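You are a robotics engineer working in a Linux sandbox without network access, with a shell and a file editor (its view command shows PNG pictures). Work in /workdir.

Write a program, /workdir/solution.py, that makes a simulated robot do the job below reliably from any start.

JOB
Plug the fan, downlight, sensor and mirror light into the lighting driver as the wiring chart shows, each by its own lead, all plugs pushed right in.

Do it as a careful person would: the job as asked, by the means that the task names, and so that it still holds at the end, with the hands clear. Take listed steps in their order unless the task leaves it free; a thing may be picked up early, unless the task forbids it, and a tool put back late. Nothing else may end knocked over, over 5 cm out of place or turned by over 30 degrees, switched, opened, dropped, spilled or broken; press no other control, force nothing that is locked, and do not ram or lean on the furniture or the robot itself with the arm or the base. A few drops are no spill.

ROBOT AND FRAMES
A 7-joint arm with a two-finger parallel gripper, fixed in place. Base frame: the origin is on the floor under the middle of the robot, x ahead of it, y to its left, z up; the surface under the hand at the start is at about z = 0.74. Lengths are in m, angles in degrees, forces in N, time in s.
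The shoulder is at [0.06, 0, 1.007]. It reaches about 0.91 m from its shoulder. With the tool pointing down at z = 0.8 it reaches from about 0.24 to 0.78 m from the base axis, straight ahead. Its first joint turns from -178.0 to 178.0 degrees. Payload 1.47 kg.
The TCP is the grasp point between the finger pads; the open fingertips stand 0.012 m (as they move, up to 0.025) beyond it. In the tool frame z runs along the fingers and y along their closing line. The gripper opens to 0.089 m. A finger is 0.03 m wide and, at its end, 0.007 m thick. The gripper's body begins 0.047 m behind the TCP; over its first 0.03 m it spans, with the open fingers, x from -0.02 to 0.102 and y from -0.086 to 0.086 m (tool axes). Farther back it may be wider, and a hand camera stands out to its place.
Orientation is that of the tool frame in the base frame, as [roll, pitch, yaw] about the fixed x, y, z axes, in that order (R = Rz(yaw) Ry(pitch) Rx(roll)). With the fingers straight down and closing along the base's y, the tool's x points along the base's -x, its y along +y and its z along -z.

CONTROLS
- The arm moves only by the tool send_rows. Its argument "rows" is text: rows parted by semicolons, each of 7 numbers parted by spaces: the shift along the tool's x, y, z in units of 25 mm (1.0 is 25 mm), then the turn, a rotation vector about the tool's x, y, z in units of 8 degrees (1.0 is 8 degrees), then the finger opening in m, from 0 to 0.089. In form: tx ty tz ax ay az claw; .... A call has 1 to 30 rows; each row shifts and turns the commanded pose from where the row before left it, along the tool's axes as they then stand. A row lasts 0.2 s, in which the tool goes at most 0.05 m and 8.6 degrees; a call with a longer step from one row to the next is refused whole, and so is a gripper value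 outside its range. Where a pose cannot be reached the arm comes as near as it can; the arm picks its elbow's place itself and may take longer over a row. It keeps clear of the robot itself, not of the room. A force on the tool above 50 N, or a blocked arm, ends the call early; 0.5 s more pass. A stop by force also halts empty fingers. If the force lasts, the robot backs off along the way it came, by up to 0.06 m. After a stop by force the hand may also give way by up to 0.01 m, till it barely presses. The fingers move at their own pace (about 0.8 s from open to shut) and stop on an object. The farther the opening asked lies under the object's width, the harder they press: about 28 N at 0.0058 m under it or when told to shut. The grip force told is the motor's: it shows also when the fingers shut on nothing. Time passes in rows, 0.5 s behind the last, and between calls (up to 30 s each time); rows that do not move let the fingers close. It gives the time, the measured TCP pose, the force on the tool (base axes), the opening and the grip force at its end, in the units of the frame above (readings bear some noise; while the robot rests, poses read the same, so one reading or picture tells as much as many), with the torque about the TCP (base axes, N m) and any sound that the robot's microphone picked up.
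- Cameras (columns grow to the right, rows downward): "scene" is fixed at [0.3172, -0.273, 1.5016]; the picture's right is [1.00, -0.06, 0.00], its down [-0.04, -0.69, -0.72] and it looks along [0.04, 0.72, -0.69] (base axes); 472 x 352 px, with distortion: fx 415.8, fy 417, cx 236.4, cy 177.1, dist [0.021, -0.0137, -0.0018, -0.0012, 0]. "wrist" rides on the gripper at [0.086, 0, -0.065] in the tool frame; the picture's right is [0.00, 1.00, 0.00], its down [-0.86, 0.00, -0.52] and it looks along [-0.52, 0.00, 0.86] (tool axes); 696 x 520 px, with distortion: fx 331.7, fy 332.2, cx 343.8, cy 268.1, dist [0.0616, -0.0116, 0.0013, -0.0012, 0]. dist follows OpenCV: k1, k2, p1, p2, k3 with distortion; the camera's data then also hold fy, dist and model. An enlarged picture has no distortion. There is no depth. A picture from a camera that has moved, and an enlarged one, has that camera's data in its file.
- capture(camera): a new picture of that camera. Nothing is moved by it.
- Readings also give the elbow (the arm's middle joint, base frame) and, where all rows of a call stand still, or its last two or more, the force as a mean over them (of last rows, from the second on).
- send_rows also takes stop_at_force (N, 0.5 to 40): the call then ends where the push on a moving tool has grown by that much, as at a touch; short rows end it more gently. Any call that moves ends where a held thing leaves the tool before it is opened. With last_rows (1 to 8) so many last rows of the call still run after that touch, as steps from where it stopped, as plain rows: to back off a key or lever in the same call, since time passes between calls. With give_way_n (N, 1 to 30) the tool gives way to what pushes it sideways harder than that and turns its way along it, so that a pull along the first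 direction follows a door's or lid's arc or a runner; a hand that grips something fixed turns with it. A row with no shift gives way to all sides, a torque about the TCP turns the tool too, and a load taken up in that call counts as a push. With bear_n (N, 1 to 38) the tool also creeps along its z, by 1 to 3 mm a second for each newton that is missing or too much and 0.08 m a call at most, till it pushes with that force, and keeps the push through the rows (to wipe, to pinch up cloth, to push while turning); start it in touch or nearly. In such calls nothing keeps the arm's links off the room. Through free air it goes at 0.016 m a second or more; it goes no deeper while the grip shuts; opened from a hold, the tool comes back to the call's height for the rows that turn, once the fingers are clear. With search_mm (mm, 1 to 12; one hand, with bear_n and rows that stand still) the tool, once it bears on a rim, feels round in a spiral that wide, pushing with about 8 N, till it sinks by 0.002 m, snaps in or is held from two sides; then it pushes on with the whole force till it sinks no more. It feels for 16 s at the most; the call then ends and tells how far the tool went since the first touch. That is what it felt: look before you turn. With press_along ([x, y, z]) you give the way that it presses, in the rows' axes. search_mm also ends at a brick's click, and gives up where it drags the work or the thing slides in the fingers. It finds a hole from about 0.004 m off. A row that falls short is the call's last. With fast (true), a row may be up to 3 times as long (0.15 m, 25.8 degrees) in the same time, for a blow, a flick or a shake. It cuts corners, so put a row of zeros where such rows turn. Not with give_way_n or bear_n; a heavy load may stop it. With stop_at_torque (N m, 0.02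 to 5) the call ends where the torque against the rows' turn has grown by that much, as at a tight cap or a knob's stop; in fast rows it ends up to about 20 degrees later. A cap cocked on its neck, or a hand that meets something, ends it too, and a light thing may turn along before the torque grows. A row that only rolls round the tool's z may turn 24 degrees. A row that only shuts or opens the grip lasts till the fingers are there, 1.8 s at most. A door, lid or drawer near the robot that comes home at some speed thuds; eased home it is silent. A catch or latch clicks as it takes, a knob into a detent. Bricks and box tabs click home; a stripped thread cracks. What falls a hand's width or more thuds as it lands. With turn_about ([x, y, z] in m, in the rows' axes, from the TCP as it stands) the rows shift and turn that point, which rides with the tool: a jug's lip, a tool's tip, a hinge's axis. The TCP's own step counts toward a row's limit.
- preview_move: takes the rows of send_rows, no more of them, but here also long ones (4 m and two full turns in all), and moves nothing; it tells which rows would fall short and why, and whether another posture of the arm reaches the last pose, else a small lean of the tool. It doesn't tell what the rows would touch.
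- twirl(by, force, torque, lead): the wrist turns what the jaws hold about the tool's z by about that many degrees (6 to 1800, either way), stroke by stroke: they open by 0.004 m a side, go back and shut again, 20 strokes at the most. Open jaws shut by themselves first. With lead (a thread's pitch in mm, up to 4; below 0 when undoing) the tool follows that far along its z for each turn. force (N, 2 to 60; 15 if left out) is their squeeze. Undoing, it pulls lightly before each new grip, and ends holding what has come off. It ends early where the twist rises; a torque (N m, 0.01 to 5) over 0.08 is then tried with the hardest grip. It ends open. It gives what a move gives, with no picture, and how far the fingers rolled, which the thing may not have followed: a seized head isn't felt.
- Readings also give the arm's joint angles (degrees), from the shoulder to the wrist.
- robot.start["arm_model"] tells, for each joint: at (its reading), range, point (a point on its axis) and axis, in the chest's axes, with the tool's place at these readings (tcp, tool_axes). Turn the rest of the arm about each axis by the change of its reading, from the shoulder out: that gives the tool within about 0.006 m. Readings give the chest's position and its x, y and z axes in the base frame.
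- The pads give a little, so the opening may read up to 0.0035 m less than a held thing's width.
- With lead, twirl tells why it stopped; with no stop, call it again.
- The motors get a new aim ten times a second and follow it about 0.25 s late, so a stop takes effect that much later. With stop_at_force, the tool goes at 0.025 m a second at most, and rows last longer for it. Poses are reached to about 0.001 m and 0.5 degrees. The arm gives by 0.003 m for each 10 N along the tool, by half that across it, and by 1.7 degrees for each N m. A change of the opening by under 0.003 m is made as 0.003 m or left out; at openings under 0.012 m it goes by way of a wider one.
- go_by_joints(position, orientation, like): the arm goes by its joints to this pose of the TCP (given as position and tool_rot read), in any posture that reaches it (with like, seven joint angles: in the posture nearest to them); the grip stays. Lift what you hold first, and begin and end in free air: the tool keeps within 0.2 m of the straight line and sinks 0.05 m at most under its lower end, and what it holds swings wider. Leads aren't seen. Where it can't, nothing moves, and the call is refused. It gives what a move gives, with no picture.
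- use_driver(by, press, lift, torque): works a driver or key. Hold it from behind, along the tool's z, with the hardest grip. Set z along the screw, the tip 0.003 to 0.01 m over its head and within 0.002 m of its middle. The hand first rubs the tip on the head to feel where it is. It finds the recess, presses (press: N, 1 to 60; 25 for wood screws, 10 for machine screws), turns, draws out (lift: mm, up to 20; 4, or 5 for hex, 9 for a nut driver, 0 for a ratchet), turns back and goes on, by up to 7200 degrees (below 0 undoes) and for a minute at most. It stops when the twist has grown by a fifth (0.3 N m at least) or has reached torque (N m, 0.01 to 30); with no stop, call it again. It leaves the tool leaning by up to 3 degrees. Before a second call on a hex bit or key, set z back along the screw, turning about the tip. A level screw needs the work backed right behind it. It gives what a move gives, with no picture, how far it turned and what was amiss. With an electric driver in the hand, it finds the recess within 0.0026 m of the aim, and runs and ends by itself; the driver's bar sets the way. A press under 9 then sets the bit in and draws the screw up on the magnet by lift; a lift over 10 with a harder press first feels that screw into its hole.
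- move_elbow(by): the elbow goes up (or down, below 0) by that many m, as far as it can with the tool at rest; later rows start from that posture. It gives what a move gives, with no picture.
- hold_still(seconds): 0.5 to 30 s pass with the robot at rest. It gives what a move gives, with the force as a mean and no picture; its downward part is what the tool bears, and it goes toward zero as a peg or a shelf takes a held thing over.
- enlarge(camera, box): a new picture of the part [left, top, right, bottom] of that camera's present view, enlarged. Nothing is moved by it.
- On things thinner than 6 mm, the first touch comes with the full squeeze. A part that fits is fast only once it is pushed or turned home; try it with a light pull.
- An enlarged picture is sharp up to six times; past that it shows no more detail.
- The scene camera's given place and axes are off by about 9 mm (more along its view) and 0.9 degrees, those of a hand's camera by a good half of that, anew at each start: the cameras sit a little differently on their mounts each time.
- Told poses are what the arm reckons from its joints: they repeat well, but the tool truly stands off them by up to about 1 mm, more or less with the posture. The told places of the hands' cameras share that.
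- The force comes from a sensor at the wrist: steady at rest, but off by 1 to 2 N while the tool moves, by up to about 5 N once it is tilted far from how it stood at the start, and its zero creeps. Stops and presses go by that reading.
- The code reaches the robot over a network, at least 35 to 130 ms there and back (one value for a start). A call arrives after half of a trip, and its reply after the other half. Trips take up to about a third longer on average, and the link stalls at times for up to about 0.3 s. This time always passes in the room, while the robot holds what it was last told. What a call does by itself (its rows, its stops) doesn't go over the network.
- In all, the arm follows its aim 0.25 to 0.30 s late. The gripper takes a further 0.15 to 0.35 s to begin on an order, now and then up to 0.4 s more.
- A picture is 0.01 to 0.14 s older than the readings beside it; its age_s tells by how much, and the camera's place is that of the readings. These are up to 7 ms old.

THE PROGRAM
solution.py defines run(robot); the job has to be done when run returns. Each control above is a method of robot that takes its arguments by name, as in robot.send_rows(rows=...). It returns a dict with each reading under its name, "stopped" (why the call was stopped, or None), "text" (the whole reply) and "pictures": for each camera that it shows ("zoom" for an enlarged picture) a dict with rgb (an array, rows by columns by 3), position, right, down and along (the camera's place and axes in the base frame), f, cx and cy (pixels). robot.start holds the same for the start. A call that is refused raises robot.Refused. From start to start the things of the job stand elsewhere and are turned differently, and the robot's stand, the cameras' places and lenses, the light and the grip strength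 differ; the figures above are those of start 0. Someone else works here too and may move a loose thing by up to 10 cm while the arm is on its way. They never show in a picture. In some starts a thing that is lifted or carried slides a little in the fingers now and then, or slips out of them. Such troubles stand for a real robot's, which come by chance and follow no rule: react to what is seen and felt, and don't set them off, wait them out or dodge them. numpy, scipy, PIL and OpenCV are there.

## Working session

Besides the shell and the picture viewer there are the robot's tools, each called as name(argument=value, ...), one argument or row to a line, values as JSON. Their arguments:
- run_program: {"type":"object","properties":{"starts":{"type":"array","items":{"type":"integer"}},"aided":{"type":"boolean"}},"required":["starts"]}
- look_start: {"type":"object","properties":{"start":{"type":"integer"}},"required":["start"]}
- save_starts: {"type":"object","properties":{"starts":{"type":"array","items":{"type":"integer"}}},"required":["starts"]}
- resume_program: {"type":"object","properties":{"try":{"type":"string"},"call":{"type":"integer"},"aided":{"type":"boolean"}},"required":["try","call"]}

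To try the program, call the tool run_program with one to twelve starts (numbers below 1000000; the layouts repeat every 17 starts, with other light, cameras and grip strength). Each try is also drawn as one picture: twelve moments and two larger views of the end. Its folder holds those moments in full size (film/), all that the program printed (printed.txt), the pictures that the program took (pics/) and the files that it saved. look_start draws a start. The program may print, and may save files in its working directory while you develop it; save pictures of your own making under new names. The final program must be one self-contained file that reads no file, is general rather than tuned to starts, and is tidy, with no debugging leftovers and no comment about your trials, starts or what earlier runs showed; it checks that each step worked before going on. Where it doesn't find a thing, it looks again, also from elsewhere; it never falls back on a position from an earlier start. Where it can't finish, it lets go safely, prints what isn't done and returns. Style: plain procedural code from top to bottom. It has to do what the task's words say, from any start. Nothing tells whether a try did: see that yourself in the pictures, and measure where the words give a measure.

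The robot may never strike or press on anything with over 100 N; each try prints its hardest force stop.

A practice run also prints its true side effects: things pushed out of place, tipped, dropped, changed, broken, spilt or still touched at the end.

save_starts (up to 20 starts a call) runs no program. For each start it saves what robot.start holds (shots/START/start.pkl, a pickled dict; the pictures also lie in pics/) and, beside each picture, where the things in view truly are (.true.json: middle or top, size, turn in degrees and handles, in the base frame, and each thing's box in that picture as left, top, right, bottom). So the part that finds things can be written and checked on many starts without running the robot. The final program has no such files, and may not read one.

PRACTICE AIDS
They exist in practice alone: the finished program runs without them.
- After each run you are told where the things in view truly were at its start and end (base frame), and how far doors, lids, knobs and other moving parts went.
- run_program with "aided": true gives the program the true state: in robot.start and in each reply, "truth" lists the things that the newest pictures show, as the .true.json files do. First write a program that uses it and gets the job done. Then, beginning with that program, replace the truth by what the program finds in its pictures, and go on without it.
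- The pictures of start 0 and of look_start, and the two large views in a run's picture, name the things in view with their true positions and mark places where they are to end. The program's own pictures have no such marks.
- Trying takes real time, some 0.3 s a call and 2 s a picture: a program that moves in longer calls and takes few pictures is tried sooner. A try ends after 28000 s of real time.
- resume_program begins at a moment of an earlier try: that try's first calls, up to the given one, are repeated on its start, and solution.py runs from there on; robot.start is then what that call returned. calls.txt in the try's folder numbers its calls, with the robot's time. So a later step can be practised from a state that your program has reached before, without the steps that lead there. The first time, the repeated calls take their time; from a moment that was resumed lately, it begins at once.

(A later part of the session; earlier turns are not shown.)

run_program(
  starts=[510,511,512,513,514,515,516,517,518,519,520,521],
)

```text
start 510: the program ran to its end; ended at 870 s after 529 calls; force stops 0; side effects: none; picture: runs/032_start510/film.png
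truly, at the start (base frame, m): blue lead middle [0.559, 0.226, 0.743]; blue plug middle [0.434, 0.294, 0.747], turned 177.0 degrees; blue plug middle [0.454, 0.333, 0.747], turned 139.0 degrees; yellow lead middle [0.211, 0.477, 0.743]; yellow plug middle [0.24, 0.332, 0.747], turned 179.0 degrees; yellow plug middle [0.282, 0.347, 0.747], turned 30.0 degrees; red lead middle [0.235, 0.563, 0.744]; red plug middle [0.328, 0.456, 0.747], turned -19.0 degrees; red plug middle [0.362, 0.483, 0.747], turned 146.0 degrees; green lead middle [0.507, 0.123, 0.743]; green plug middle [0.382, 0.202, 0.747], turned -71.0 degrees; green plug middle [0.411, 0.235, 0.747], turned -122.0 degrees
truly, at the end (base frame, m): blue lead middle [0.196, 0.471, 0.755]; blue plug middle [0.275, 0.587, 0.776], turned -177.0 degrees; blue plug middle [0.354, 0.508, 0.775], turned 52.0 degrees; yellow lead middle [0.363, 0.307, 0.752]; yellow plug middle [0.53, 0.332, 0.775], turned -135.0 degrees; yellow plug middle [0.386, 0.476, 0.776], turned -127.0 degrees; red lead middle [0.22, 0.484, 0.755]; red plug middle [0.419, 0.443, 0.775], turned -129.0 degrees; red plug middle [0.173, 0.689, 0.776], turned -129.0 degrees; green lead middle [0.45, 0.227, 0.755]; green plug middle [0.452, 0.411, 0.776], turned 58.0 degrees; green plug middle [0.632, 0.23, 0.776], turned 19.0 degrees
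All eight plugs are in, as the chart shows.

start 511: the program ran to its end; ended at 799 s after 534 calls; force stops 0; side effects: none; picture: runs/032_start511/film.png
truly, at the start (base frame, m): blue lead middle [0.485, 0.33, 0.743]; blue plug middle [0.347, 0.382, 0.747], turned 15.0 degrees; blue plug middle [0.369, 0.42, 0.747], turned -8.0 degrees; yellow lead middle [0.023, 0.495, 0.74]; yellow plug middle [0.157, 0.434, 0.747], turned -85.0 degrees; yellow plug middle [0.169, 0.476, 0.747], turned -112.0 degrees; red lead middle [0.205, 0.636, 0.743]; red plug middle [0.261, 0.512, 0.747], turned 28.0 degrees; red plug middle [0.304, 0.522, 0.747], turned 120.0 degrees; green lead middle [0.433, 0.27, 0.743]; green plug middle [0.289, 0.302, 0.747], turned -51.0 degrees; green plug middle [0.305, 0.343, 0.747], turned -102.0 degrees; wiring chart middle [0.606, 0.631, 0.873], turned -51.0 degrees
truly, at the end (base frame, m): blue lead middle [0.214, 0.446, 0.756]; blue plug middle [0.275, 0.587, 0.775], turned 129.0 degrees; blue plug middle [0.354, 0.508, 0.776], turned 54.0 degrees; yellow lead middle [0.361, 0.309, 0.752]; yellow plug middle [0.53, 0.332, 0.776], turned -159.0 degrees; yellow plug middle [0.387, 0.476, 0.776], turned -118.0 degrees; red lead middle [0.22, 0.487, 0.756]; red plug middle [0.419, 0.443, 0.776], turned -106.0 degrees; red plug middle [0.173, 0.689, 0.776], turned -136.0 degrees; green lead middle [0.515, 0.261, 0.754]; green plug middle [0.452, 0.41, 0.776], turned 24.0 degrees; green plug middle [0.633, 0.229, 0.776], turned 4.0 degrees
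All eight plugs are in, as the chart shows.

start 512: the program ran to its end; ended at 1171 s after 844 calls; force stops 0; side effects: none; picture: runs/032_start512/film.png
truly, at the start (base frame, m): blue lead middle [0.475, 0.29, 0.743]; blue plug middle [0.349, 0.351, 0.747], turned -31.0 degrees; blue plug middle [0.364, 0.392, 0.747], turned 142.0 degrees; yellow lead middle [-0.082, 0.573, 0.743]; yellow plug middle [0.05, 0.509, 0.747], turned -110.0 degrees; yellow plug middle [0.064, 0.551, 0.747], turned -112.0 degrees; red lead middle [0.147, 0.549, 0.743]; red plug middle [0.248, 0.442, 0.747], turned 57.0 degrees; red plug middle [0.275, 0.476, 0.747], turned 90.0 degrees; green lead middle [0.298, 0.356, 0.743]; green plug middle [0.152, 0.378, 0.747], turned -47.0 degrees; green plug middle [0.165, 0.42, 0.747], turned -96.0 degrees
truly, at the end (base frame, m): blue lead middle [0.095, 0.497, 0.755]; blue plug middle [0.169, 0.622, 0.776], turned 108.0 degrees; blue plug middle [0.248, 0.544, 0.776], turned 72.0 degrees; yellow lead middle [0.25, 0.349, 0.753]; yellow plug middle [0.424, 0.368, 0.776], turned -121.0 degrees; yellow plug middle [0.28, 0.511, 0.775], turned -137.0 degrees; red lead middle [0.11, 0.524, 0.754]; red plug middle [0.313, 0.479, 0.775], turned -130.0 degrees; red plug middle [0.067, 0.724, 0.776], turned 152.0 degrees; green lead middle [0.41, 0.293, 0.757]; green plug middle [0.345, 0.446, 0.776], turned 51.0 degrees; green plug middle [0.526, 0.265, 0.776], turned 27.0 degrees
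All eight plugs are in, as the chart shows.

start 513: the program ran to its end; ended at 877 s after 531 calls; force stops 0; side effects: none; picture: runs/032_start513/film.png
truly, at the start (base frame, m): blue lead middle [0.519, 0.256, 0.743]; blue plug middle [0.41, 0.327, 0.747], turned -115.0 degrees; blue plug middle [0.42, 0.37, 0.747], turned 90.0 degrees; yellow lead middle [0.202, 0.402, 0.743]; yellow plug middle [0.29, 0.281, 0.747], turned -165.0 degrees; yellow plug middle [0.318, 0.315, 0.747], turned -118.0 degrees; red lead middle [0.211, 0.473, 0.743]; red plug middle [0.31, 0.376, 0.747], turned -46.0 degrees; red plug middle [0.347, 0.4, 0.747], turned 141.0 degrees; green lead middle [0.446, 0.078, 0.743]; green plug middle [0.354, 0.193, 0.747], turned -90.0 degrees; green plug middle [0.392, 0.215, 0.747], turned -141.0 degrees
truly, at the end (base frame, m): blue lead middle [0.188, 0.422, 0.755]; blue plug middle [0.275, 0.516, 0.775], turned 43.0 degrees; blue plug middle [0.354, 0.438, 0.776], turned 34.0 degrees; yellow lead middle [0.356, 0.244, 0.754]; yellow plug middle [0.53, 0.262, 0.776], turned 39.0 degrees; yellow plug middle [0.386, 0.405, 0.776], turned -66.0 degrees; red lead middle [0.219, 0.418, 0.756]; red plug middle [0.419, 0.373, 0.776], turned -149.0 degrees; red plug middle [0.173, 0.618, 0.776], turned -119.0 degrees; green lead middle [0.45, 0.156, 0.754]; green plug middle [0.451, 0.34, 0.774], turned 45.0 degrees; green plug middle [0.632, 0.159, 0.776], turned 28.0 degrees
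All eight plugs are in, as the chart shows.

start 514: the program ran to its end; ended at 911 s after 557 calls; force stops 0; side effects: none; picture: runs/032_start514/film.png
truly, at the start (base frame, m): blue lead middle [0.603, 0.293, 0.744]; blue plug middle [0.496, 0.387, 0.747], turned 133.0 degrees; blue plug middle [0.525, 0.419, 0.747], turned 152.0 degrees; yellow lead middle [0.181, 0.583, 0.744]; yellow plug middle [0.22, 0.441, 0.747], turned 75.0 degrees; yellow plug middle [0.258, 0.459, 0.747], turned -65.0 degrees; red lead middle [0.174, 0.55, 0.744]; red plug middle [0.302, 0.48, 0.747], turned 160.0 degrees; red plug middle [0.32, 0.52, 0.747], turned -15.0 degrees; green lead middle [0.564, 0.25, 0.743]; green plug middle [0.437, 0.325, 0.747], turned -71.0 degrees; green plug middle [0.465, 0.359, 0.747], turned -122.0 degrees
truly, at the end (base frame, m): blue lead middle [0.212, 0.519, 0.755]; blue plug middle [0.275, 0.658, 0.776], turned 131.0 degrees; blue plug middle [0.354, 0.579, 0.776], turned 54.0 degrees; yellow lead middle [0.367, 0.435, 0.755]; yellow plug middle [0.529, 0.403, 0.776], turned 135.0 degrees; yellow plug middle [0.386, 0.547, 0.776], turned 9.0 degrees; red lead middle [0.219, 0.558, 0.754]; red plug middle [0.419, 0.514, 0.776], turned -131.0 degrees; red plug middle [0.173, 0.76, 0.776], turned -101.0 degrees; green lead middle [0.45, 0.298, 0.755]; green plug middle [0.451, 0.481, 0.776], turned 53.0 degrees; green plug middle [0.632, 0.301, 0.776], turned 68.0 degrees
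All eight plugs are in, as the chart shows.

start 515: the program ran to its end; ended at 824 s after 524 calls; force stops 0; side effects: none; picture: runs/032_start515/film.png
truly, at the start (base frame, m): blue lead middle [0.48, -0.071, 0.743]; blue plug middle [0.411, 0.051, 0.747], turned 166.0 degrees; blue plug middle [0.447, 0.075, 0.747], turned 108.0 degrees; yellow lead middle [0.304, 0.372, 0.743]; yellow plug middle [0.338, 0.229, 0.747], turned -158.0 degrees; yellow plug middle [0.379, 0.245, 0.747], turned 68.0 degrees; red lead middle [0.468, 0.292, 0.743]; red plug middle [0.456, 0.151, 0.747], turned 60.0 degrees; red plug middle [0.499, 0.146, 0.747], turned 90.0 degrees; green lead middle [0.378, -0.012, 0.743]; green plug middle [0.338, 0.13, 0.747], turned -113.0 degrees; green plug middle [0.382, 0.136, 0.747], turned -164.0 degrees
truly, at the end (base frame, m): blue lead middle [0.371, 0.241, 0.754]; blue plug middle [0.51, 0.27, 0.775], turned 2.0 degrees; blue plug middle [0.51, 0.159, 0.775], turned 8.0 degrees; yellow lead middle [0.373, 0.01, 0.753]; yellow plug middle [0.509, -0.09, 0.775], turned -176.0 degrees; yellow plug middle [0.51, 0.113, 0.776], turned -162.0 degrees; red lead middle [0.398, 0.237, 0.755]; red plug middle [0.51, 0.067, 0.775], turned 178.0 degrees; red plug middle [0.51, 0.415, 0.776], turned -165.0 degrees; green lead middle [0.38, -0.108, 0.753]; green plug middle [0.509, 0.021, 0.775], turned 2.0 degrees; green plug middle [0.51, -0.235, 0.776], turned -9.0 degrees
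All eight plugs are in, as the chart shows.

start 516: the program ran to its end; ended at 886 s after 523 calls; force stops 0; side effects: none; picture: runs/032_start516/film.png
truly, at the start (base frame, m): blue lead middle [0.508, 0.307, 0.743]; blue plug middle [0.391, 0.396, 0.747], turned -2.0 degrees; blue plug middle [0.422, 0.426, 0.747], turned -25.0 degrees; yellow lead middle [0.204, 0.512, 0.743]; yellow plug middle [0.283, 0.388, 0.747], turned -130.0 degrees; yellow plug middle [0.316, 0.417, 0.747], turned 63.0 degrees; red lead middle [0.251, 0.665, 0.743]; red plug middle [0.309, 0.544, 0.747], turned 24.0 degrees; red plug middle [0.352, 0.553, 0.747], turned 122.0 degrees; green lead middle [0.509, 0.141, 0.743]; green plug middle [0.41, 0.251, 0.747], turned -87.0 degrees; green plug middle [0.447, 0.275, 0.747], turned -137.0 degrees
truly, at the end (base frame, m): blue lead middle [0.242, 0.49, 0.754]; blue plug middle [0.311, 0.622, 0.776], turned 57.0 degrees; blue plug middle [0.389, 0.544, 0.776], turned 53.0 degrees; yellow lead middle [0.397, 0.344, 0.753]; yellow plug middle [0.565, 0.368, 0.776], turned 61.0 degrees; yellow plug middle [0.422, 0.511, 0.776], turned -122.0 degrees; red lead middle [0.258, 0.52, 0.755]; red plug middle [0.454, 0.479, 0.776], turned -127.0 degrees; red plug middle [0.208, 0.725, 0.776], turned -170.0 degrees; green lead middle [0.486, 0.263, 0.755]; green plug middle [0.487, 0.446, 0.776], turned 50.0 degrees; green plug middle [0.668, 0.265, 0.776], turned 26.0 degrees
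All eight plugs are in, as the chart shows.

start 517: the program ran to its end; ended at 911 s after 544 calls; force stops 0; side effects: none; picture: runs/032_start517/film.png
truly, at the start (base frame, m): blue lead middle [0.427, 0.327, 0.743]; blue plug middle [0.342, 0.446, 0.747], turned 14.0 degrees; blue plug middle [0.38, 0.467, 0.747], turned 95.0 degrees; yellow lead middle [0.133, 0.482, 0.743]; yellow plug middle [0.242, 0.383, 0.747], turned -141.0 degrees; yellow plug middle [0.266, 0.42, 0.747], turned -132.0 degrees; red lead middle [0.199, 0.616, 0.743]; red plug middle [0.297, 0.507, 0.747], turned 47.0 degrees; red plug middle [0.325, 0.541, 0.747], turned 84.0 degrees; green lead middle [0.453, 0.183, 0.743]; green plug middle [0.355, 0.294, 0.747], turned 169.0 degrees; green plug middle [0.39, 0.314, 0.747], turned -76.0 degrees
truly, at the end (base frame, m): blue lead middle [0.201, 0.58, 0.753]; blue plug middle [0.275, 0.658, 0.776], turned 77.0 degrees; blue plug middle [0.354, 0.579, 0.776], turned 52.0 degrees; yellow lead middle [0.363, 0.378, 0.753]; yellow plug middle [0.53, 0.403, 0.776], turned -133.0 degrees; yellow plug middle [0.386, 0.546, 0.776], turned -142.0 degrees; red lead middle [0.216, 0.558, 0.754]; red plug middle [0.419, 0.514, 0.776], turned -116.0 degrees; red plug middle [0.173, 0.76, 0.776], turned -170.0 degrees; green lead middle [0.451, 0.297, 0.755]; green plug middle [0.451, 0.481, 0.776], turned 59.0 degrees; green plug middle [0.632, 0.3, 0.776], turned 32.0 degrees
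All eight plugs are in, as the chart shows.

start 518: the program ran to its end; ended at 1114 s after 664 calls; force stops 0; side effects: none; picture: runs/032_start518/film.png
truly, at the start (base frame, m): blue lead middle [0.577, 0.145, 0.743]; blue plug middle [0.479, 0.253, 0.747], turned -30.0 degrees; blue plug middle [0.512, 0.279, 0.747], turned 116.0 degrees; yellow lead middle [0.166, 0.446, 0.745]; yellow plug middle [0.243, 0.314, 0.747], turned 95.0 degrees; yellow plug middle [0.259, 0.344, 0.747], turned -64.0 degrees; red lead middle [0.223, 0.437, 0.743]; red plug middle [0.343, 0.356, 0.747], turned 154.0 degrees; red plug middle [0.364, 0.392, 0.747], turned 126.0 degrees; green lead middle [0.546, 0.122, 0.744]; green plug middle [0.416, 0.185, 0.747], turned -49.0 degrees; green plug middle [0.436, 0.222, 0.747], turned -78.0 degrees
truly, at the end (base frame, m): blue lead middle [0.226, 0.474, 0.765]; blue plug middle [0.389, 0.473, 0.774], turned 135.0 degrees; blue plug middle [0.311, 0.551, 0.776], turned -45.0 degrees; yellow lead middle [0.396, 0.274, 0.752]; yellow plug middle [0.565, 0.297, 0.775], turned -146.0 degrees; yellow plug middle [0.422, 0.44, 0.775], turned -145.0 degrees; red lead middle [0.253, 0.451, 0.755]; red plug middle [0.454, 0.408, 0.776], turned -116.0 degrees; red plug middle [0.208, 0.654, 0.775], turned -118.0 degrees; green lead middle [0.486, 0.191, 0.755]; green plug middle [0.487, 0.375, 0.776], turned 50.0 degrees; green plug middle [0.668, 0.194, 0.776], turned 27.0 degrees
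All eight plugs are in, as the chart shows.

start 519: the program ran to its end; ended at 876 s after 530 calls; force stops 0; side effects: none; picture: runs/032_start519/film.png
truly, at the start (base frame, m): blue lead middle [0.482, 0.348, 0.743]; blue plug middle [0.35, 0.415, 0.747], turned -12.0 degrees; blue plug middle [0.375, 0.45, 0.747], turned 4.0 degrees; yellow lead middle [0.16, 0.544, 0.743]; yellow plug middle [0.194, 0.402, 0.747], turned -52.0 degrees; yellow plug middle [0.235, 0.417, 0.747], turned 129.0 degrees; red lead middle [0.092, 0.628, 0.744]; red plug middle [0.23, 0.571, 0.747], turned -10.0 degrees; red plug middle [0.238, 0.621, 0.747], turned -5.0 degrees; green lead middle [0.412, 0.289, 0.743]; green plug middle [0.271, 0.332, 0.747], turned -56.0 degrees; green plug middle [0.29, 0.371, 0.747], turned -106.0 degrees
truly, at the end (base frame, m): blue lead middle [0.174, 0.487, 0.754]; blue plug middle [0.24, 0.622, 0.776], turned 88.0 degrees; blue plug middle [0.318, 0.544, 0.776], turned 41.0 degrees; yellow lead middle [0.335, 0.372, 0.759]; yellow plug middle [0.495, 0.368, 0.776], turned -104.0 degrees; yellow plug middle [0.351, 0.511, 0.776], turned -89.0 degrees; red lead middle [0.183, 0.522, 0.755]; red plug middle [0.383, 0.479, 0.776], turned -129.0 degrees; red plug middle [0.137, 0.725, 0.776], turned -176.0 degrees; green lead middle [0.415, 0.262, 0.756]; green plug middle [0.416, 0.446, 0.776], turned 45.0 degrees; green plug middle [0.597, 0.265, 0.776], turned 28.0 degrees
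All eight plugs are in, as the chart shows.

start 520: the program ran to its end; ended at 982 s after 614 calls; force stops 0; side effects: none; picture: runs/032_start520/film.png
truly, at the start (base frame, m): blue lead middle [0.525, 0.252, 0.743]; blue plug middle [0.405, 0.314, 0.747], turned -121.0 degrees; blue plug middle [0.417, 0.356, 0.747], turned 139.0 degrees; yellow lead middle [0.019, 0.475, 0.743]; yellow plug middle [0.125, 0.373, 0.747], turned -117.0 degrees; yellow plug middle [0.151, 0.409, 0.747], turned 76.0 degrees; red lead middle [0.184, 0.544, 0.743]; red plug middle [0.249, 0.412, 0.747], turned 32.0 degrees; red plug middle [0.285, 0.437, 0.747], turned 68.0 degrees; green lead middle [0.334, 0.194, 0.743]; green plug middle [0.278, 0.33, 0.747], turned -90.0 degrees; green plug middle [0.321, 0.34, 0.747], turned -157.0 degrees
truly, at the end (base frame, m): blue lead middle [0.159, 0.44, 0.755]; blue plug middle [0.24, 0.551, 0.776], turned 48.0 degrees; blue plug middle [0.319, 0.473, 0.776], turned 28.0 degrees; yellow lead middle [0.328, 0.272, 0.753]; yellow plug middle [0.494, 0.297, 0.775], turned -126.0 degrees; yellow plug middle [0.351, 0.44, 0.776], turned -128.0 degrees; red lead middle [0.182, 0.451, 0.755]; red plug middle [0.383, 0.408, 0.775], turned -125.0 degrees; red plug middle [0.137, 0.654, 0.776], turned -112.0 degrees; green lead middle [0.415, 0.192, 0.754]; green plug middle [0.416, 0.375, 0.776], turned 37.0 degrees; green plug middle [0.597, 0.194, 0.775], turned 31.0 degrees
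All eight plugs are in, as the chart shows.

start 521: the program ran to its end; ended at 982 s after 602 calls; force stops 0; side effects: none; picture: runs/032_start521/film.png
truly, at the start (base frame, m): blue lead middle [0.509, 0.194, 0.744]; blue plug middle [0.408, 0.315, 0.747], turned 114.0 degrees; blue plug middle [0.46, 0.32, 0.747], turned -3.0 degrees; yellow lead middle [0.063, 0.399, 0.742]; yellow plug middle [0.191, 0.322, 0.747], turned -131.0 degrees; yellow plug middle [0.201, 0.355, 0.747], turned -113.0 degrees; red lead middle [0.201, 0.41, 0.743]; red plug middle [0.341, 0.366, 0.747], turned 30.0 degrees; red plug middle [0.348, 0.41, 0.747], turned 171.0 degrees; green lead middle [0.514, 0.132, 0.743]; green plug middle [0.368, 0.149, 0.747], turned 121.0 degrees; green plug middle [0.378, 0.19, 0.747], turned -34.0 degrees; wiring chart middle [0.672, 0.478, 0.873], turned -43.0 degrees
truly, at the end (base frame, m): blue lead middle [0.213, 0.377, 0.754]; blue plug middle [0.275, 0.516, 0.776], turned 97.0 degrees; blue plug middle [0.354, 0.438, 0.776], turned 49.0 degrees; yellow lead middle [0.365, 0.236, 0.753]; yellow plug middle [0.53, 0.261, 0.776], turned 10.0 degrees; yellow plug middle [0.386, 0.405, 0.776], turned -135.0 degrees; red lead middle [0.217, 0.416, 0.756]; red plug middle [0.419, 0.373, 0.776], turned -146.0 degrees; red plug middle [0.173, 0.619, 0.776], turned -105.0 degrees; green lead middle [0.451, 0.156, 0.755]; green plug middle [0.451, 0.34, 0.776], turned 58.0 degrees; green plug middle [0.633, 0.159, 0.776], turned 31.0 degrees
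All eight plugs are in, as the chart shows.
```

```bash
cd /workdir && sed -n 480,960p solution.py
```

```text
def survey(job):
    """Find the driver, measure the eight sockets and the hand camera's mount. Tells whether all were found."""
    if not find_driver(job):
        return False
    pictures = []
    for shift in (0.0, 0.04, -0.04):
        for x, y, z, heading, pitch in SOCKET_VIEWS:
            pictures.append(look_from(job, (x, y + shift, z), (heading, pitch, 0.0))["told"])
        for with_ports in (False, True):
            groups = gather_holes(job, pictures, with_ports)
            error = calibrate(job, groups) if len(groups) >= 3 else np.inf
        if error < 1.0 and [s["is_port"] for s in job["sockets"]].count(True) == 4 and len(job["sockets"]) == 8:
            return True
    return False


# ---------------------------------------------------------------- the wiring chart

def lettering(patch, dark):
    """The word or digit in a patch, cut to its own bounds and scaled to one size; None if there is none."""
    ink = cv2.normalize(-patch if dark else patch, None, 0, 255, cv2.NORM_MINMAX).astype(np.uint8)
    mask = cv2.threshold(ink, 0, 1, cv2.THRESH_OTSU)[1]
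    height, width = mask.shape
    letters = [(x, y, x + w, y + h) for x, y, w, h, _ in cv2.connectedComponentsWithStats(mask)[2][1:]
               if x > 0 and y > 0 and x + w < width and y + h < height and h > 0.25 * height]
    if not letters:
        return None
    (left, top), (right, bottom) = np.min(letters, 0)[:2], np.max(letters, 0)[2:]
    size = (96 if dark else 16, 20)
    sign = cv2.resize(ink[top:bottom, left:right].astype(np.float32), size, interpolation=cv2.INTER_AREA)
    sign = cv2.GaussianBlur(sign, (0, 0), 1.0).ravel()
    return unit(sign - sign.mean())


def socket_labels(job, socket):
    """The lettering over a socket, as each picture of it shows it."""
    step, width = 0.0004, 0.030 if socket["is_port"] else 0.088
    points = grid(socket["at"] + [0, width / 2, 0.031], [0, -step, 0], [0, 0, -step], int(width / step), 62)
    labels = []
    for picture in socket["pictures"]:
        view = as_view(picture, job["frame"], job["mount"])
        patch, inside = sample(view, grey(view), points)
        labels.append(lettering(patch, not socket["is_port"]) if inside.all() else None)
    return [label for label in labels if label is not None]


def chart_rows(job, view):
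    """For each colour, the digit to the left of its bar on the chart and the word to the right; None if not in view."""
    bars = {}
    for colour in HUES:
        count, parts, stats, _ = cv2.connectedComponentsWithStats(np.uint8(colours_in(job, view) == colour))
        if count < 2:
            return None
        pixels = np.argwhere(parts == 1 + stats[1:, cv2.CC_STAT_AREA].argmax())[:, ::-1].astype(float)
        middle = pixels.mean(0)
        way = np.linalg.svd(pixels - middle, full_matrices=False)[2][0]
        ends = middle + np.percentile((pixels - middle) @ way, [0.5, 99.5])[:, None] * way
        bars[colour] = ends[np.argsort(-rays(view, ends)[:, 1])]
    order = sorted(bars, key=lambda colour: -rays(view, bars[colour].mean(0))[2])
    sheet = np.array([[(0, row), (1, row)] for row in range(len(order))], float).reshape(-1, 2)
    to_picture = cv2.findHomography(sheet, np.concatenate([bars[colour] for colour in order]))[0]
    if to_picture is None:
        return None

    def patch(left, right, row):
        spots = np.stack(np.meshgrid(np.arange(left, right, 0.004), row + np.arange(-0.55, 0.27, 0.012)), -1)
        pixels = cv2.perspectiveTransform(spots, to_picture).astype(np.float32)
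        return cv2.remap(grey(view), pixels, None, cv2.INTER_CUBIC)

    rows = {colour: (lettering(patch(-0.30, -0.04, row), False), lettering(patch(1.03, 1.90, row), True))
            for row, colour in enumerate(order)}
    return None if any(sign is None for pair in rows.values() for sign in pair) else rows


def match_chart(job, rows, spare):
    """For each colour, the port and the fitting's socket whose labels its row of the chart repeats; None if in doubt.

    Of either kind, that many labels may stay unclear and be told by the others."""
    wiring = {colour: [] for colour in rows}
    for side, is_port in enumerate((True, False)):
        sockets = [s for s in job["sockets"] if s["is_port"] == is_port]
        labels = [socket_labels(job, s) for s in sockets]
        likeness = np.array([[max([label @ row[side] for label in seen], default=0.0) for seen in labels]
                             for row in rows.values()])
        chosen = linear_sum_assignment(-likeness)[1]
        if sum(alike[k] < max(0.6, alike.max()) for alike, k in zip(likeness, chosen)) > spare:
            return None
        for colour, k in zip(rows, chosen):
            wiring[colour].append(sockets[k])
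    return wiring


def read_chart(job):
    """Note each colour's port and its fitting's socket. In doubt it looks again at the chart and at the labels.

    Tells whether the chart was read."""
    for y, heading in ((0.0, -10.0), (0.12, -25.0), (-0.12, 5.0), (0.12, 0.0), (-0.12, -25.0)):
        rows = chart_rows(job, look_from(job, (-0.08 - abs(y) / 2, y, 0.36), (heading, 33.0, 0.0)))
        job["wiring"] = rows and match_chart(job, rows, 1 if y else 0)
        if job["wiring"]:
            return True
        for socket in job["sockets"]:
            view = look_at(job, socket["at"] + [0, 0, 0.035], socket["at"] + [-0.15, y / 3, 0.14])
            socket["pictures"].append(view["told"])
    return False


# ---------------------------------------------------------------- the leads and their plugs

def plug_axes(angles):
    """A plug's axes, x toward its pin, from its heading, its pin's rise and its roll in degrees."""
    return Rotation.from_euler("ZYX", [angles[0], -angles[1], angles[2]], degrees=True).as_matrix()


def table_map(job, views, points):
    """The marks of a flat grid of points, each from the view that sees it most nearly from above."""
    marks, nearest = np.full(points.shape[:2], HIDDEN, np.uint8), np.full(points.shape[:2], np.inf)
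    plug_corners = np.array(list(itertools.product((0.0, -0.032), (-0.009, 0.009), (-0.009, 0.009))))
    for view in views:
        shown = colours_in(job, view).copy()
        for socket in job["sockets"]:
            if socket["plugged"]:
                cv2.fillConvexPoly(shown, cv2.convexHull(np.int32(project(view, socket["at"] + plug_corners))), DARK)
        seen = colours_at(job, view, points, shown)
        seen[(points[..., 0] > 0.002) & (np.abs(points[..., 1]) < DRIVER_TOP[1] / 2 + 0.01)] = HIDDEN
        distance = np.where(seen == HIDDEN, np.inf, np.linalg.norm(points - view["eye"], axis=-1))
        marks, nearest = np.where(distance < nearest, seen, marks), np.minimum(distance, nearest)
    return marks


def plugs_on_map(marks, points, colour):
    """The middles and headings (either way round) of the patches of that colour that are too wide for cable."""
    step = np.linalg.norm(points[0, 1] - points[0, 0])
    own = np.uint8(marks == colour)
    crossed = cv2.morphologyEx(own, cv2.MORPH_CLOSE, disc(0.009 / step)) & (marks < DARK)
    count, patches = cv2.connectedComponents(cv2.morphologyEx(own | crossed, cv2.MORPH_OPEN, disc(0.011 / step)))
    plugs = []
    for k in range(1, count):
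        patch = points[patches == k]
        middle = patch.mean(0)
        if (own[patches == k]).sum() * step ** 2 > 0.00017:
            plugs.append((len(patch), middle, bearing(np.linalg.svd(patch - middle, full_matrices=False)[2][0])))
    return [plug[1:] for plug in sorted(plugs, key=lambda plug: -plug[0])]


def outline(view, at, angles):
    """Points evenly spread along the outline of a plug's body, as the camera sees it."""
    axes, sight = plug_axes(angles), unit(at - view["eye"])
    first = unit(np.cross(sight, axes[:, 0] + 0.01 * axes[:, 1]))
    turn = np.linspace(0, 2 * np.pi, 97)[:, None] + 0.01
    normals = np.cos(turn) * first + np.sin(turn) * np.cross(sight, first)
    for _ in range(2):
        rim = at + np.tanh(40 * normals @ axes) * (PLUG_HALF - PLUG_ROUNDING) @ axes.T + PLUG_ROUNDING * normals
        seen = unit(rim - view["eye"])
        normals = unit(normals - seen * (normals * seen).sum(-1, keepdims=True))
    pixels = project(view, rim)
    along = np.concatenate([[0], np.cumsum(np.linalg.norm(np.diff(pixels, axis=0), axis=1))])
    even = np.linspace(0, along[-1], 60, endpoint=False)
    return np.stack([np.interp(even, along, pixels[:, k]) for k in (0, 1)], -1)


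def edge_distances(job, view, colour, at):
    """For each pixel, how far it lies outside that colour's edge, in mm at the plug."""
    marks = colours_in(job, view)
    scale = 1000 * np.linalg.norm(at - view["eye"]) / view["focus"][0]
    own = cv2.morphologyEx(np.uint8(marks == colour), cv2.MORPH_CLOSE, disc(2.0 / scale))
    own = cv2.morphologyEx(own, cv2.MORPH_OPEN, disc(4.5 / scale))
    outside, inside = (cv2.distanceTransform(mask, cv2.DIST_L2, cv2.DIST_MASK_PRECISE) for mask in (1 - own, own))
    return cv2.GaussianBlur(np.minimum(outside, 1000) - inside + own - 0.5, (0, 0), 0.7) * scale


def fit_plug(job, views, colour, at, angles):
    """Fit a plug's body to that colour's edges in the views. Its "fit" is the share of its outline on them."""
    edges = [edge_distances(job, view, colour, at) for view in views]

    def misses(x):
        outlines = [outline(view, x[:3], x[3:]) for view in views]
        return np.concatenate([ndimage.map_coordinates(edge, pixels.T[::-1], order=1, mode="nearest")
                               for edge, pixels in zip(edges, outlines)])

    x = np.concatenate([at, angles])
    for tolerance in (2.0, 0.4):
        x = least_squares(lambda x: np.append(misses(x), x[4:] / 60), x, x_scale=[0.001] * 3 + [3.0] * 3,
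                          loss="cauchy", f_scale=tolerance, max_nfev=25).x
    return {"colour": colour, "at": x[:3], "angles": x[3:], "fit": np.mean(np.abs(misses(x)) < 1.0)}


def turn_pin_ahead(job, views, plug):
    """Turn the plug's angles round if its black boot and its cable lie ahead of it."""
    axes, votes = plug_axes(plug["angles"]), 0.0
    for side in (1, -1):
        boot, cable = (plug["at"] + grid([side * start, -0.002, 0], [side * 0.001, 0, 0], [0, 0.001, 0], 7, 5) @ axes.T
                       for start in (0.017, 0.028))
        for view in views:
            votes += side * np.mean(colours_at(job, view, boot) == DARK)
            votes += side * np.mean(colours_at(job, view, cable) == plug["colour"])
    if votes > 0:
        plug["angles"] = np.array([plug["angles"][0] + 180, -plug["angles"][1], -plug["angles"][2]])
    plug["angles"][0] = wrap(plug["angles"][0])


def lead_points(job, views, middle, reach):
    """The leads near there, at the heights on which the views agree, as rows of x, y, z and colour.

    A raised point is left out if the map has cable behind it in each view: two legs side by side give such ghosts."""
    across = np.arange(-reach, reach, 0.0015)
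    points = np.stack(np.meshgrid(middle[0] + across, middle[1] + across, np.arange(-0.0085, 0.07, 0.0015)), -1)
    seen, found = np.stack([colours_at(job, view, points) for view in views]), []
    eyes = np.array([[view["eye"]] for view in views])
    for colour in HUES:
        agreed = np.isin(seen, (colour, HIDDEN)).all(0) & ((seen == colour).sum(0) >= 2)
        agreed &= (seen[-1] == colour) & (points[..., 0] < 0)
        raised = agreed & (points[..., 2] > 0.018)
        behind = eyes + (points[raised] - eyes) * (eyes[..., 2:] - CABLE_WIDTH / 2) / (eyes - points[raised])[..., 2:]
        bare = cKDTree(job["points"][job["points"][:, 3] == colour, :2]).query(behind[..., :2])[0] > 0.005
        agreed[raised] = (bare & (seen[:, raised] == colour)).any(0)
        support = ndimage.gaussian_filter(agreed.astype(np.float32), (1.7, 1.7, 1.3))
        best = points[agreed & (support == support.max(2, keepdims=True)) & (support > 0.06)]
        found.append(np.column_stack([best, np.full(len(best), colour)]))
    return np.concatenate(found)


def seat(socket):
    """Where the middle of a plug's body is when it is right in."""
    return socket["at"] - [PLUG_HALF[0], 0, 0]


def looks_seated(job, socket, views):
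    """Whether the views show a plug's body right up to the socket."""
    nose = grid(socket["at"] + [-0.0045, -0.002, PLUG_HALF[2]], [-0.001, 0, 0], [0, 0.002, 0], 2, 3)
    marks = np.array([colours_at(job, view, nose) for view in views])
    return np.sum(marks < DARK) > np.sum((marks == DARK) | (marks == BARE))


def align_on_label(socket, views):
    """Shift the views till they agree on the lettering over the socket, which takes out the arm's own error.

    Tells whether the lettering was found in all of them."""
    step, margin, columns, rows = 0.0002, 30, 140, 95
    corner, across, down = socket["at"] + [0, 0.014, 0.030], np.array([0, -step, 0]), np.array([0, 0, -step])
    label = sample(views[0], grey(views[0]), grid(corner, across, down, columns, rows))[0]
    points = grid(corner - margin * (across + down), across, down, columns + 2 * margin, rows + 2 * margin)
    for view in views[1:]:
        score = cv2.matchTemplate(sample(view, grey(view), points)[0], label, cv2.TM_CCOEFF_NORMED)
        if score.max() < 0.7:
            return False
        view["centre"] += project(view, points[np.unravel_index(score.argmax(), score.shape)]) - project(view, corner)
    return True


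def look_over_table(job):
    """Map the table in front of the boxes, and see whether the plugs that were put in are still right in."""
    stops = np.array([0.27, 0.09, -0.09, -0.29])[::1 if tool_pose(job)[0][1] > 0 else -1]
    views = [look_at(job, np.array([-0.14, y, 0.0]), np.array([-0.2, y, 0.38])) for y in stops]
    for socket in job["sockets"]:
        if socket["plugged"] and not looks_seated(job, socket, views):
            socket["plugged"] = looks_seated(job, socket, look_closely(job, seat(socket))[1])
    points = grid([0.04, 0.55, PLUG_HALF[2]], [0, -0.001, 0], [-0.001, 0, 0], 1100, 345)
    read_map(job, table_map(job, views, points), points)


def look_closely(job, spot):
    """Three views of a spot, the last from nearly straight above, and the same three enlarged."""
    x, y, _ = spot - level(azimuth(job, spot)) * max(np.linalg.norm((spot - shoulder(job))[:2]) - 0.61, 0)
    side, between = 0.1 if tool_pose(job)[0][1] > y else -0.1, np.clip(y, -0.3, 0.3)
    eyes = ([x - 0.11, between + side, 0.19], [x - 0.11, between - side, 0.19], [min(x, -0.05), y, 0.23])
    views, enlarged = [], []
    for eye in eyes:
        views.append(look_at(job, spot, np.array(eye)))
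        enlarged.append(close_up(job, views[-1], spot, 0.08))
    unwind(job, spot)
    return views, enlarged


def pins_and_boots(job, view, spot):
    """Points on both ends of the plugs that lie beside the spot, as rows of x, y, z and DARK."""
    points = grid(spot + [0.08, 0.08, 0], [0, -0.001, 0], [-0.001, 0, 0], 160, 160)
    marks, found = table_map(job, [view], points), [np.zeros((0, 3))]
    for colour in HUES:
        for middle, heading in plugs_on_map(marks, points, colour):
            if np.linalg.norm(middle - spot) > 0.009:
                for ahead in (level(heading), -level(heading)):
                    aside = 0.002 * np.cross(ahead, [0, 0, 1])
                    corner = middle + 0.016 * ahead - aside + [0, 0, 0.003]
                    found.append(grid(corner, 0.0015 * ahead, aside, 7, 3).reshape(-1, 3))
    return np.pad(np.concatenate(found), ((0, 0), (0, 1)), constant_values=DARK)


def measure_plug(job, views, enlarged, colour, spot):
    """The pose of that colour's plug at the spot; None if there is none or it can't be made out."""
    points = grid(spot + [0.04, 0.04, 0], [0, -0.001, 0], [-0.001, 0, 0], 80, 80)
    patches = plugs_on_map(table_map(job, views[-1:], points), points, colour)
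    if not patches:
        return None
    middle, heading = min(patches, key=lambda patch: np.linalg.norm(patch[0] - spot))
    for up, aside, swing in ((0, 0, 0), (0.01, 0, 0), (0, 0, 90), (0.022, 0, 0), (0, 0.008, 0), (0, -0.008, 0)):
        guess = middle + [0, 0, up] + aside * level(heading + 90)
        plug = fit_plug(job, enlarged, colour, guess, [heading + swing, 0, 0])
        if plug["fit"] > 0.6:
            turn_pin_ahead(job, views, plug)
            if plug["at"][2] < PLUG_HALF[2] + 0.0013 and abs(plug["angles"][1]) < 6:
                plug["at"][2], plug["angles"][1] = PLUG_HALF[2], 0.0
            return plug
    return None


def empty_sockets(job, colour):
    return [socket for socket in job["wiring"][colour] if not socket["plugged"]]


def filled_seats(job, colour):
    return [seat(socket) for socket in job["wiring"][colour] if socket["plugged"]]


def along_cable(points, source):
    """How far along their lead the points are from the source; stretches that are covered are bridged."""
    tree = cKDTree(points[:, :2])
    bridges = minimum_spanning_tree(tree.sparse_distance_matrix(tree, 0.09))
    links = bridges.maximum(tree.sparse_distance_matrix(tree, 0.007))
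    gap, nearest = tree.query(source[:2])
    return gap + dijkstra(links, directed=False, indices=nearest)


def read_map(job, marks, points):
    """Note the leads' points on the map, as rows of x, y, z and colour, and for each lead: its loose plugs, the one
    nearest to the boxes or the edge first, its cable, how far along it each point is from the nearest loose plug,
    and whether its other end hangs over the table's edge."""
    shown = (marks < DARK)[::2, ::2]
    job["points"], job["leads"] = np.column_stack([points[::2, ::2][shown], marks[::2, ::2][shown]]), {}
    for colour in job["wiring"]:
        cable, seats = job["points"][job["points"][:, 3] == colour, :3], filled_seats(job, colour)
        spots = [middle for middle, _ in plugs_on_map(marks, points, colour) if middle[0] > TABLE_FRONT - 0.005]
        spots = sorted(spots[:2 - len(seats)], key=lambda spot: -abs(spot[0] + 0.18))
        if not len(cable):
            lengths = np.zeros(0)
        elif spots:
            lengths = np.min([along_cable(cable, spot) for spot in spots], 0)
        elif seats:
            lengths = LEAD_LENGTH - along_cable(cable, seats[0])
        else:
            far_end = cable[np.nan_to_num(along_cable(cable, cable.mean(0)), posinf=0).argmax()]
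            lengths = along_cable(cable, far_end)
        cable, lengths = cable[np.isfinite(lengths)], lengths[np.isfinite(lengths)]
        hangs = len(spots) == 1 and lengths.max() < 0.7 * LEAD_LENGTH and cable[:, 0].min() < TABLE_FRONT + 0.01
        job["leads"][colour] = {"spots": spots, "cable": cable, "hangs": hangs,
                                "lengths": lengths if seats else np.minimum(lengths, LEAD_LENGTH - lengths)}


# ---------------------------------------------------------------- choosing a grip

def fixed_points(job, middle):
    """Points near there on the boxes, on the fans, domes and tubes on top of them, and on the plugs that are in."""
    plain = [(0.0, z) for z in np.arange(0, 0.071, 0.005)] + [(x, 0.071) for x in np.arange(0, 0.1, 0.005)]
    tall = ([(x, 0.080) for x in np.arange(0.008, 0.03, 0.005)] + [(0.032, z) for z in np.arange(0.08, 0.118, 0.005)]
            + [(x, 0.117) for x in np.arange(0.032, 0.1, 0.005)])
    boxes = [(x, y, z) for y in np.arange(middle[1] - 0.13, middle[1] + 0.13, 0.005)
             for x, z in plain + (tall if abs(y) > DRIVER_TOP[1] / 2 + 0.03 else [])]
    halves = [PLUG_HALF[1]] * 6 + [CABLE_WIDTH] * 2 + [CABLE_WIDTH / 2] * 3
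    plugs = [socket["at"] + [-out, y * half, z * half] for socket in job["sockets"] if socket["plugged"]
             for out, half in zip(np.arange(0.005, 0.06, 0.005), halves)
             for y, z in itertools.product((-1, 1), repeat=2)]
    return np.array(boxes + plugs)


def hand_gaps(position, angles, opening, points, wanted=False):
    """How far each point is from the hand; below 0 inside it, and between its fingers unless it is wanted there."""
    local = (points - position) @ tool_axes(*angles)
    x, y, up = local[:, 0], np.abs(local[:, 1]) - opening / 2, FINGERTIP - local[:, 2]
    gaps = np.full(len(points), np.inf)
    for above, front, back, side in HAND:
        across = np.maximum(y - side, np.where(wanted, -y, -1.0))
        outside = np.stack([np.maximum(front - x, x - back), across, above - up])
        gaps = np.minimum(gaps, np.linalg.norm(np.maximum(outside, 0), axis=0) + np.minimum(outside.max(0), 0))
    return gaps


def clear_way(job, start, end):
    """Whether the hand keeps off what is fixed on a straight move from one pose to another."""
    poses = zip(np.linspace(start[0], end[0], 9)[1:], np.linspace(start[1], end[1], 9)[1:])
    return all(hand_gaps(*pose, AJAR, fixed_points(job, pose[0])).min() > 0.001 for pose in poses)


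def wrist_strain(job, position, angles):
    """How far the last joint would be past its end if the elbow didn't give way. It counts more near the robot."""
    nearness = max(0.45 / np.linalg.norm((position - shoulder(job))[:2]), 1.0)
    return max(0.0, abs(angles[0] - azimuth(job, position) + 180.0) - 175.0) * nearness ** 2


def grip_choices(leans, rolls, backs, openings, floors):
    """All grips with these leans and rolls of the hand, shifts toward the cable, openings and fingertip heights.

    The turn is the hand's heading less the plug's: at -180 the camera is on the pin's side."""
    choices = []
    for turn, lean, roll in itertools.product((0, -180, -360), leans, rolls):
        for back, opening, floor in itertools.product(backs, openings, floors):
            cost = abs(lean) / 12 + abs(roll) / 8 + (turn == -180)
            cost += abs(back - backs[0]) * 100 + (openings[0] - opening) * 100
            choices.append({"turn": turn, "lean": lean, "roll": roll, "back": back, "opening": opening,
                            "floor": floor, "cost": cost})
    return choices


def place_grip(thing, grip):
    """The grip's TCP and angles on a thing, and how far the fingertips then pass the thing's middle."""
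    flip = -1 if grip["turn"] == -180 else 1
    angles = np.array([thing["angles"][0] + grip["turn"], flip * grip["lean"], flip * grip["roll"]], float)
    axes = tool_axes(*angles)
    droop = FINGER_WIDTH / 2 * abs(axes[2, 0]) + (grip["opening"] / 2 + FINGER_END) * abs(axes[2, 1])
    beyond = min(0.006, (thing["at"][2] - grip["floor"] - droop) / -axes[2, 2])
    position = thing["at"] - plug_axes(thing["angles"])[:, 0] * grip["back"] + axes[:, 2] * (beyond - FINGERTIP)
    return {**grip, "position": position, "angles": angles, "beyond": beyond}


def clear_grips(job, thing, obstacles, choices, least_beyond):
    """Those of the grips on a thing that keep the hand off what is fixed and off the other leads, the best first.

    Grips that are like one that has been tried at this place come later."""
    fixed, grips = fixed_points(job, thing["at"]), []
    obstacles = obstacles[np.linalg.norm(obstacles[:, :2] - thing["at"][:2], axis=1) < 0.07]
    for grip in (place_grip(thing, choice) for choice in choices):
        pose = grip["position"], grip["angles"]
        if grip["beyond"] < least_beyond or wrist_strain(job, *pose) > MOST_STRAIN:
            continue
        raised = obstacles[obstacles[:, 2] > grip["floor"] - 0.0005]
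        weights = np.where(raised[:, 2] > grip["floor"] + 0.018, 0.3, 1.0)
        gaps = hand_gaps(*pose, grip["opening"], raised[:, :3], raised[:, 3] == WANTED)
        touch = weights @ np.clip(0.0025 - gaps, 0, 0.006) / 0.03
        if touch < 1 and hand_gaps(*pose, grip["opening"], fixed).min() > 0.002:
            grip["cost"] += 3 * touch + 200 * max(0.0, 0.005 - grip["beyond"]) + wrist_strain(job, *pose) / 30
            grip["cost"] += 4 * sum(np.exp(-(np.linalg.norm(pose[0] - tried) / 0.005) ** 2) for tried in job["grips"])
            grips.append(grip)
    return sorted(grips, key=lambda grip: grip["cost"])


def best_of_each_posture(grips):
    """The first of the grips for each turn, lean and roll of the hand."""
    postures = {}
    for grip in grips:
        postures.setdefault((grip["turn"], grip["lean"], grip["roll"]), grip)
    return list(postures.values())


def other_than(plug, points):
    """The lead points that aren't the plug's own body or the start of its own cable."""
    local = (points[:, :3] - plug["at"]) @ plug_axes([*plug["angles"][:2], 0])
    own = (points[:, 3] == plug["colour"]) & (np.abs(local[:, 0] + 0.012) < 0.033) & (np.abs(local[:, 1]) < 0.0115)
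    return points[~own]


def way_into(grip):
    """The poses by which the hand comes into a grip: high over it, just short of it, and the grip's own."""
    short = grip["position"] - 0.075 * tool_axes(*grip["angles"])[:, 2]
    return [(position, grip["angles"]) for position in (np.array([*short[:2], TRAVEL_HEIGHT]), short, grip["position"])]


def carrying_way(start, end):
    """The poses by which a plug goes up, clear of the boxes, over, and down to a pose."""
    (first, first_angles), (last, last_angles) = start, end
    return [(np.array([first[0], first[1], CARRY_HEIGHT]), first_angles),
            (np.array([min(first[0], -0.06), first[1], CARRY_HEIGHT]), first_angles),
            (np.array([min(last[0], -0.06), last[1], CARRY_HEIGHT]), last_angles), end]


def can_carry(job, grip, end):
    """Whether the arm can get into a grip, and from there over to a pose."""
    return within_reach(job, way_into(grip) + carrying_way((grip["position"], grip["angles"]), end))


def seated_pose(plug, grip, socket, roll):
    """The TCP and angles at which the held plug is right in the socket, rolled by that much about its pin."""
    aim = Rotation.from_euler("x", roll, degrees=True).as_matrix() @ plug_axes([*plug["angles"][:2], grip["roll"]]).T
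    position = seat(socket) + aim @ (grip["position"] - plug["at"])
    return position, tool_angles(aim @ tool_axes(*grip["angles"]), grip["turn"])


def grip_for_plugging(job, plug, points, socket):
    """A grip in which the plug can be picked up and pushed into the socket; None if there is none."""
    choices = grip_choices(leans=(0, 10, 20), rolls=(0, 8, -8, 15, -15), backs=(0.007, 0.003, 0.012, 0.017),
                           openings=(AJAR, 0.02), floors=(0.001, 0.0048))
    fixed, plans, postures = fixed_points(job, socket["at"]), [], set()
```

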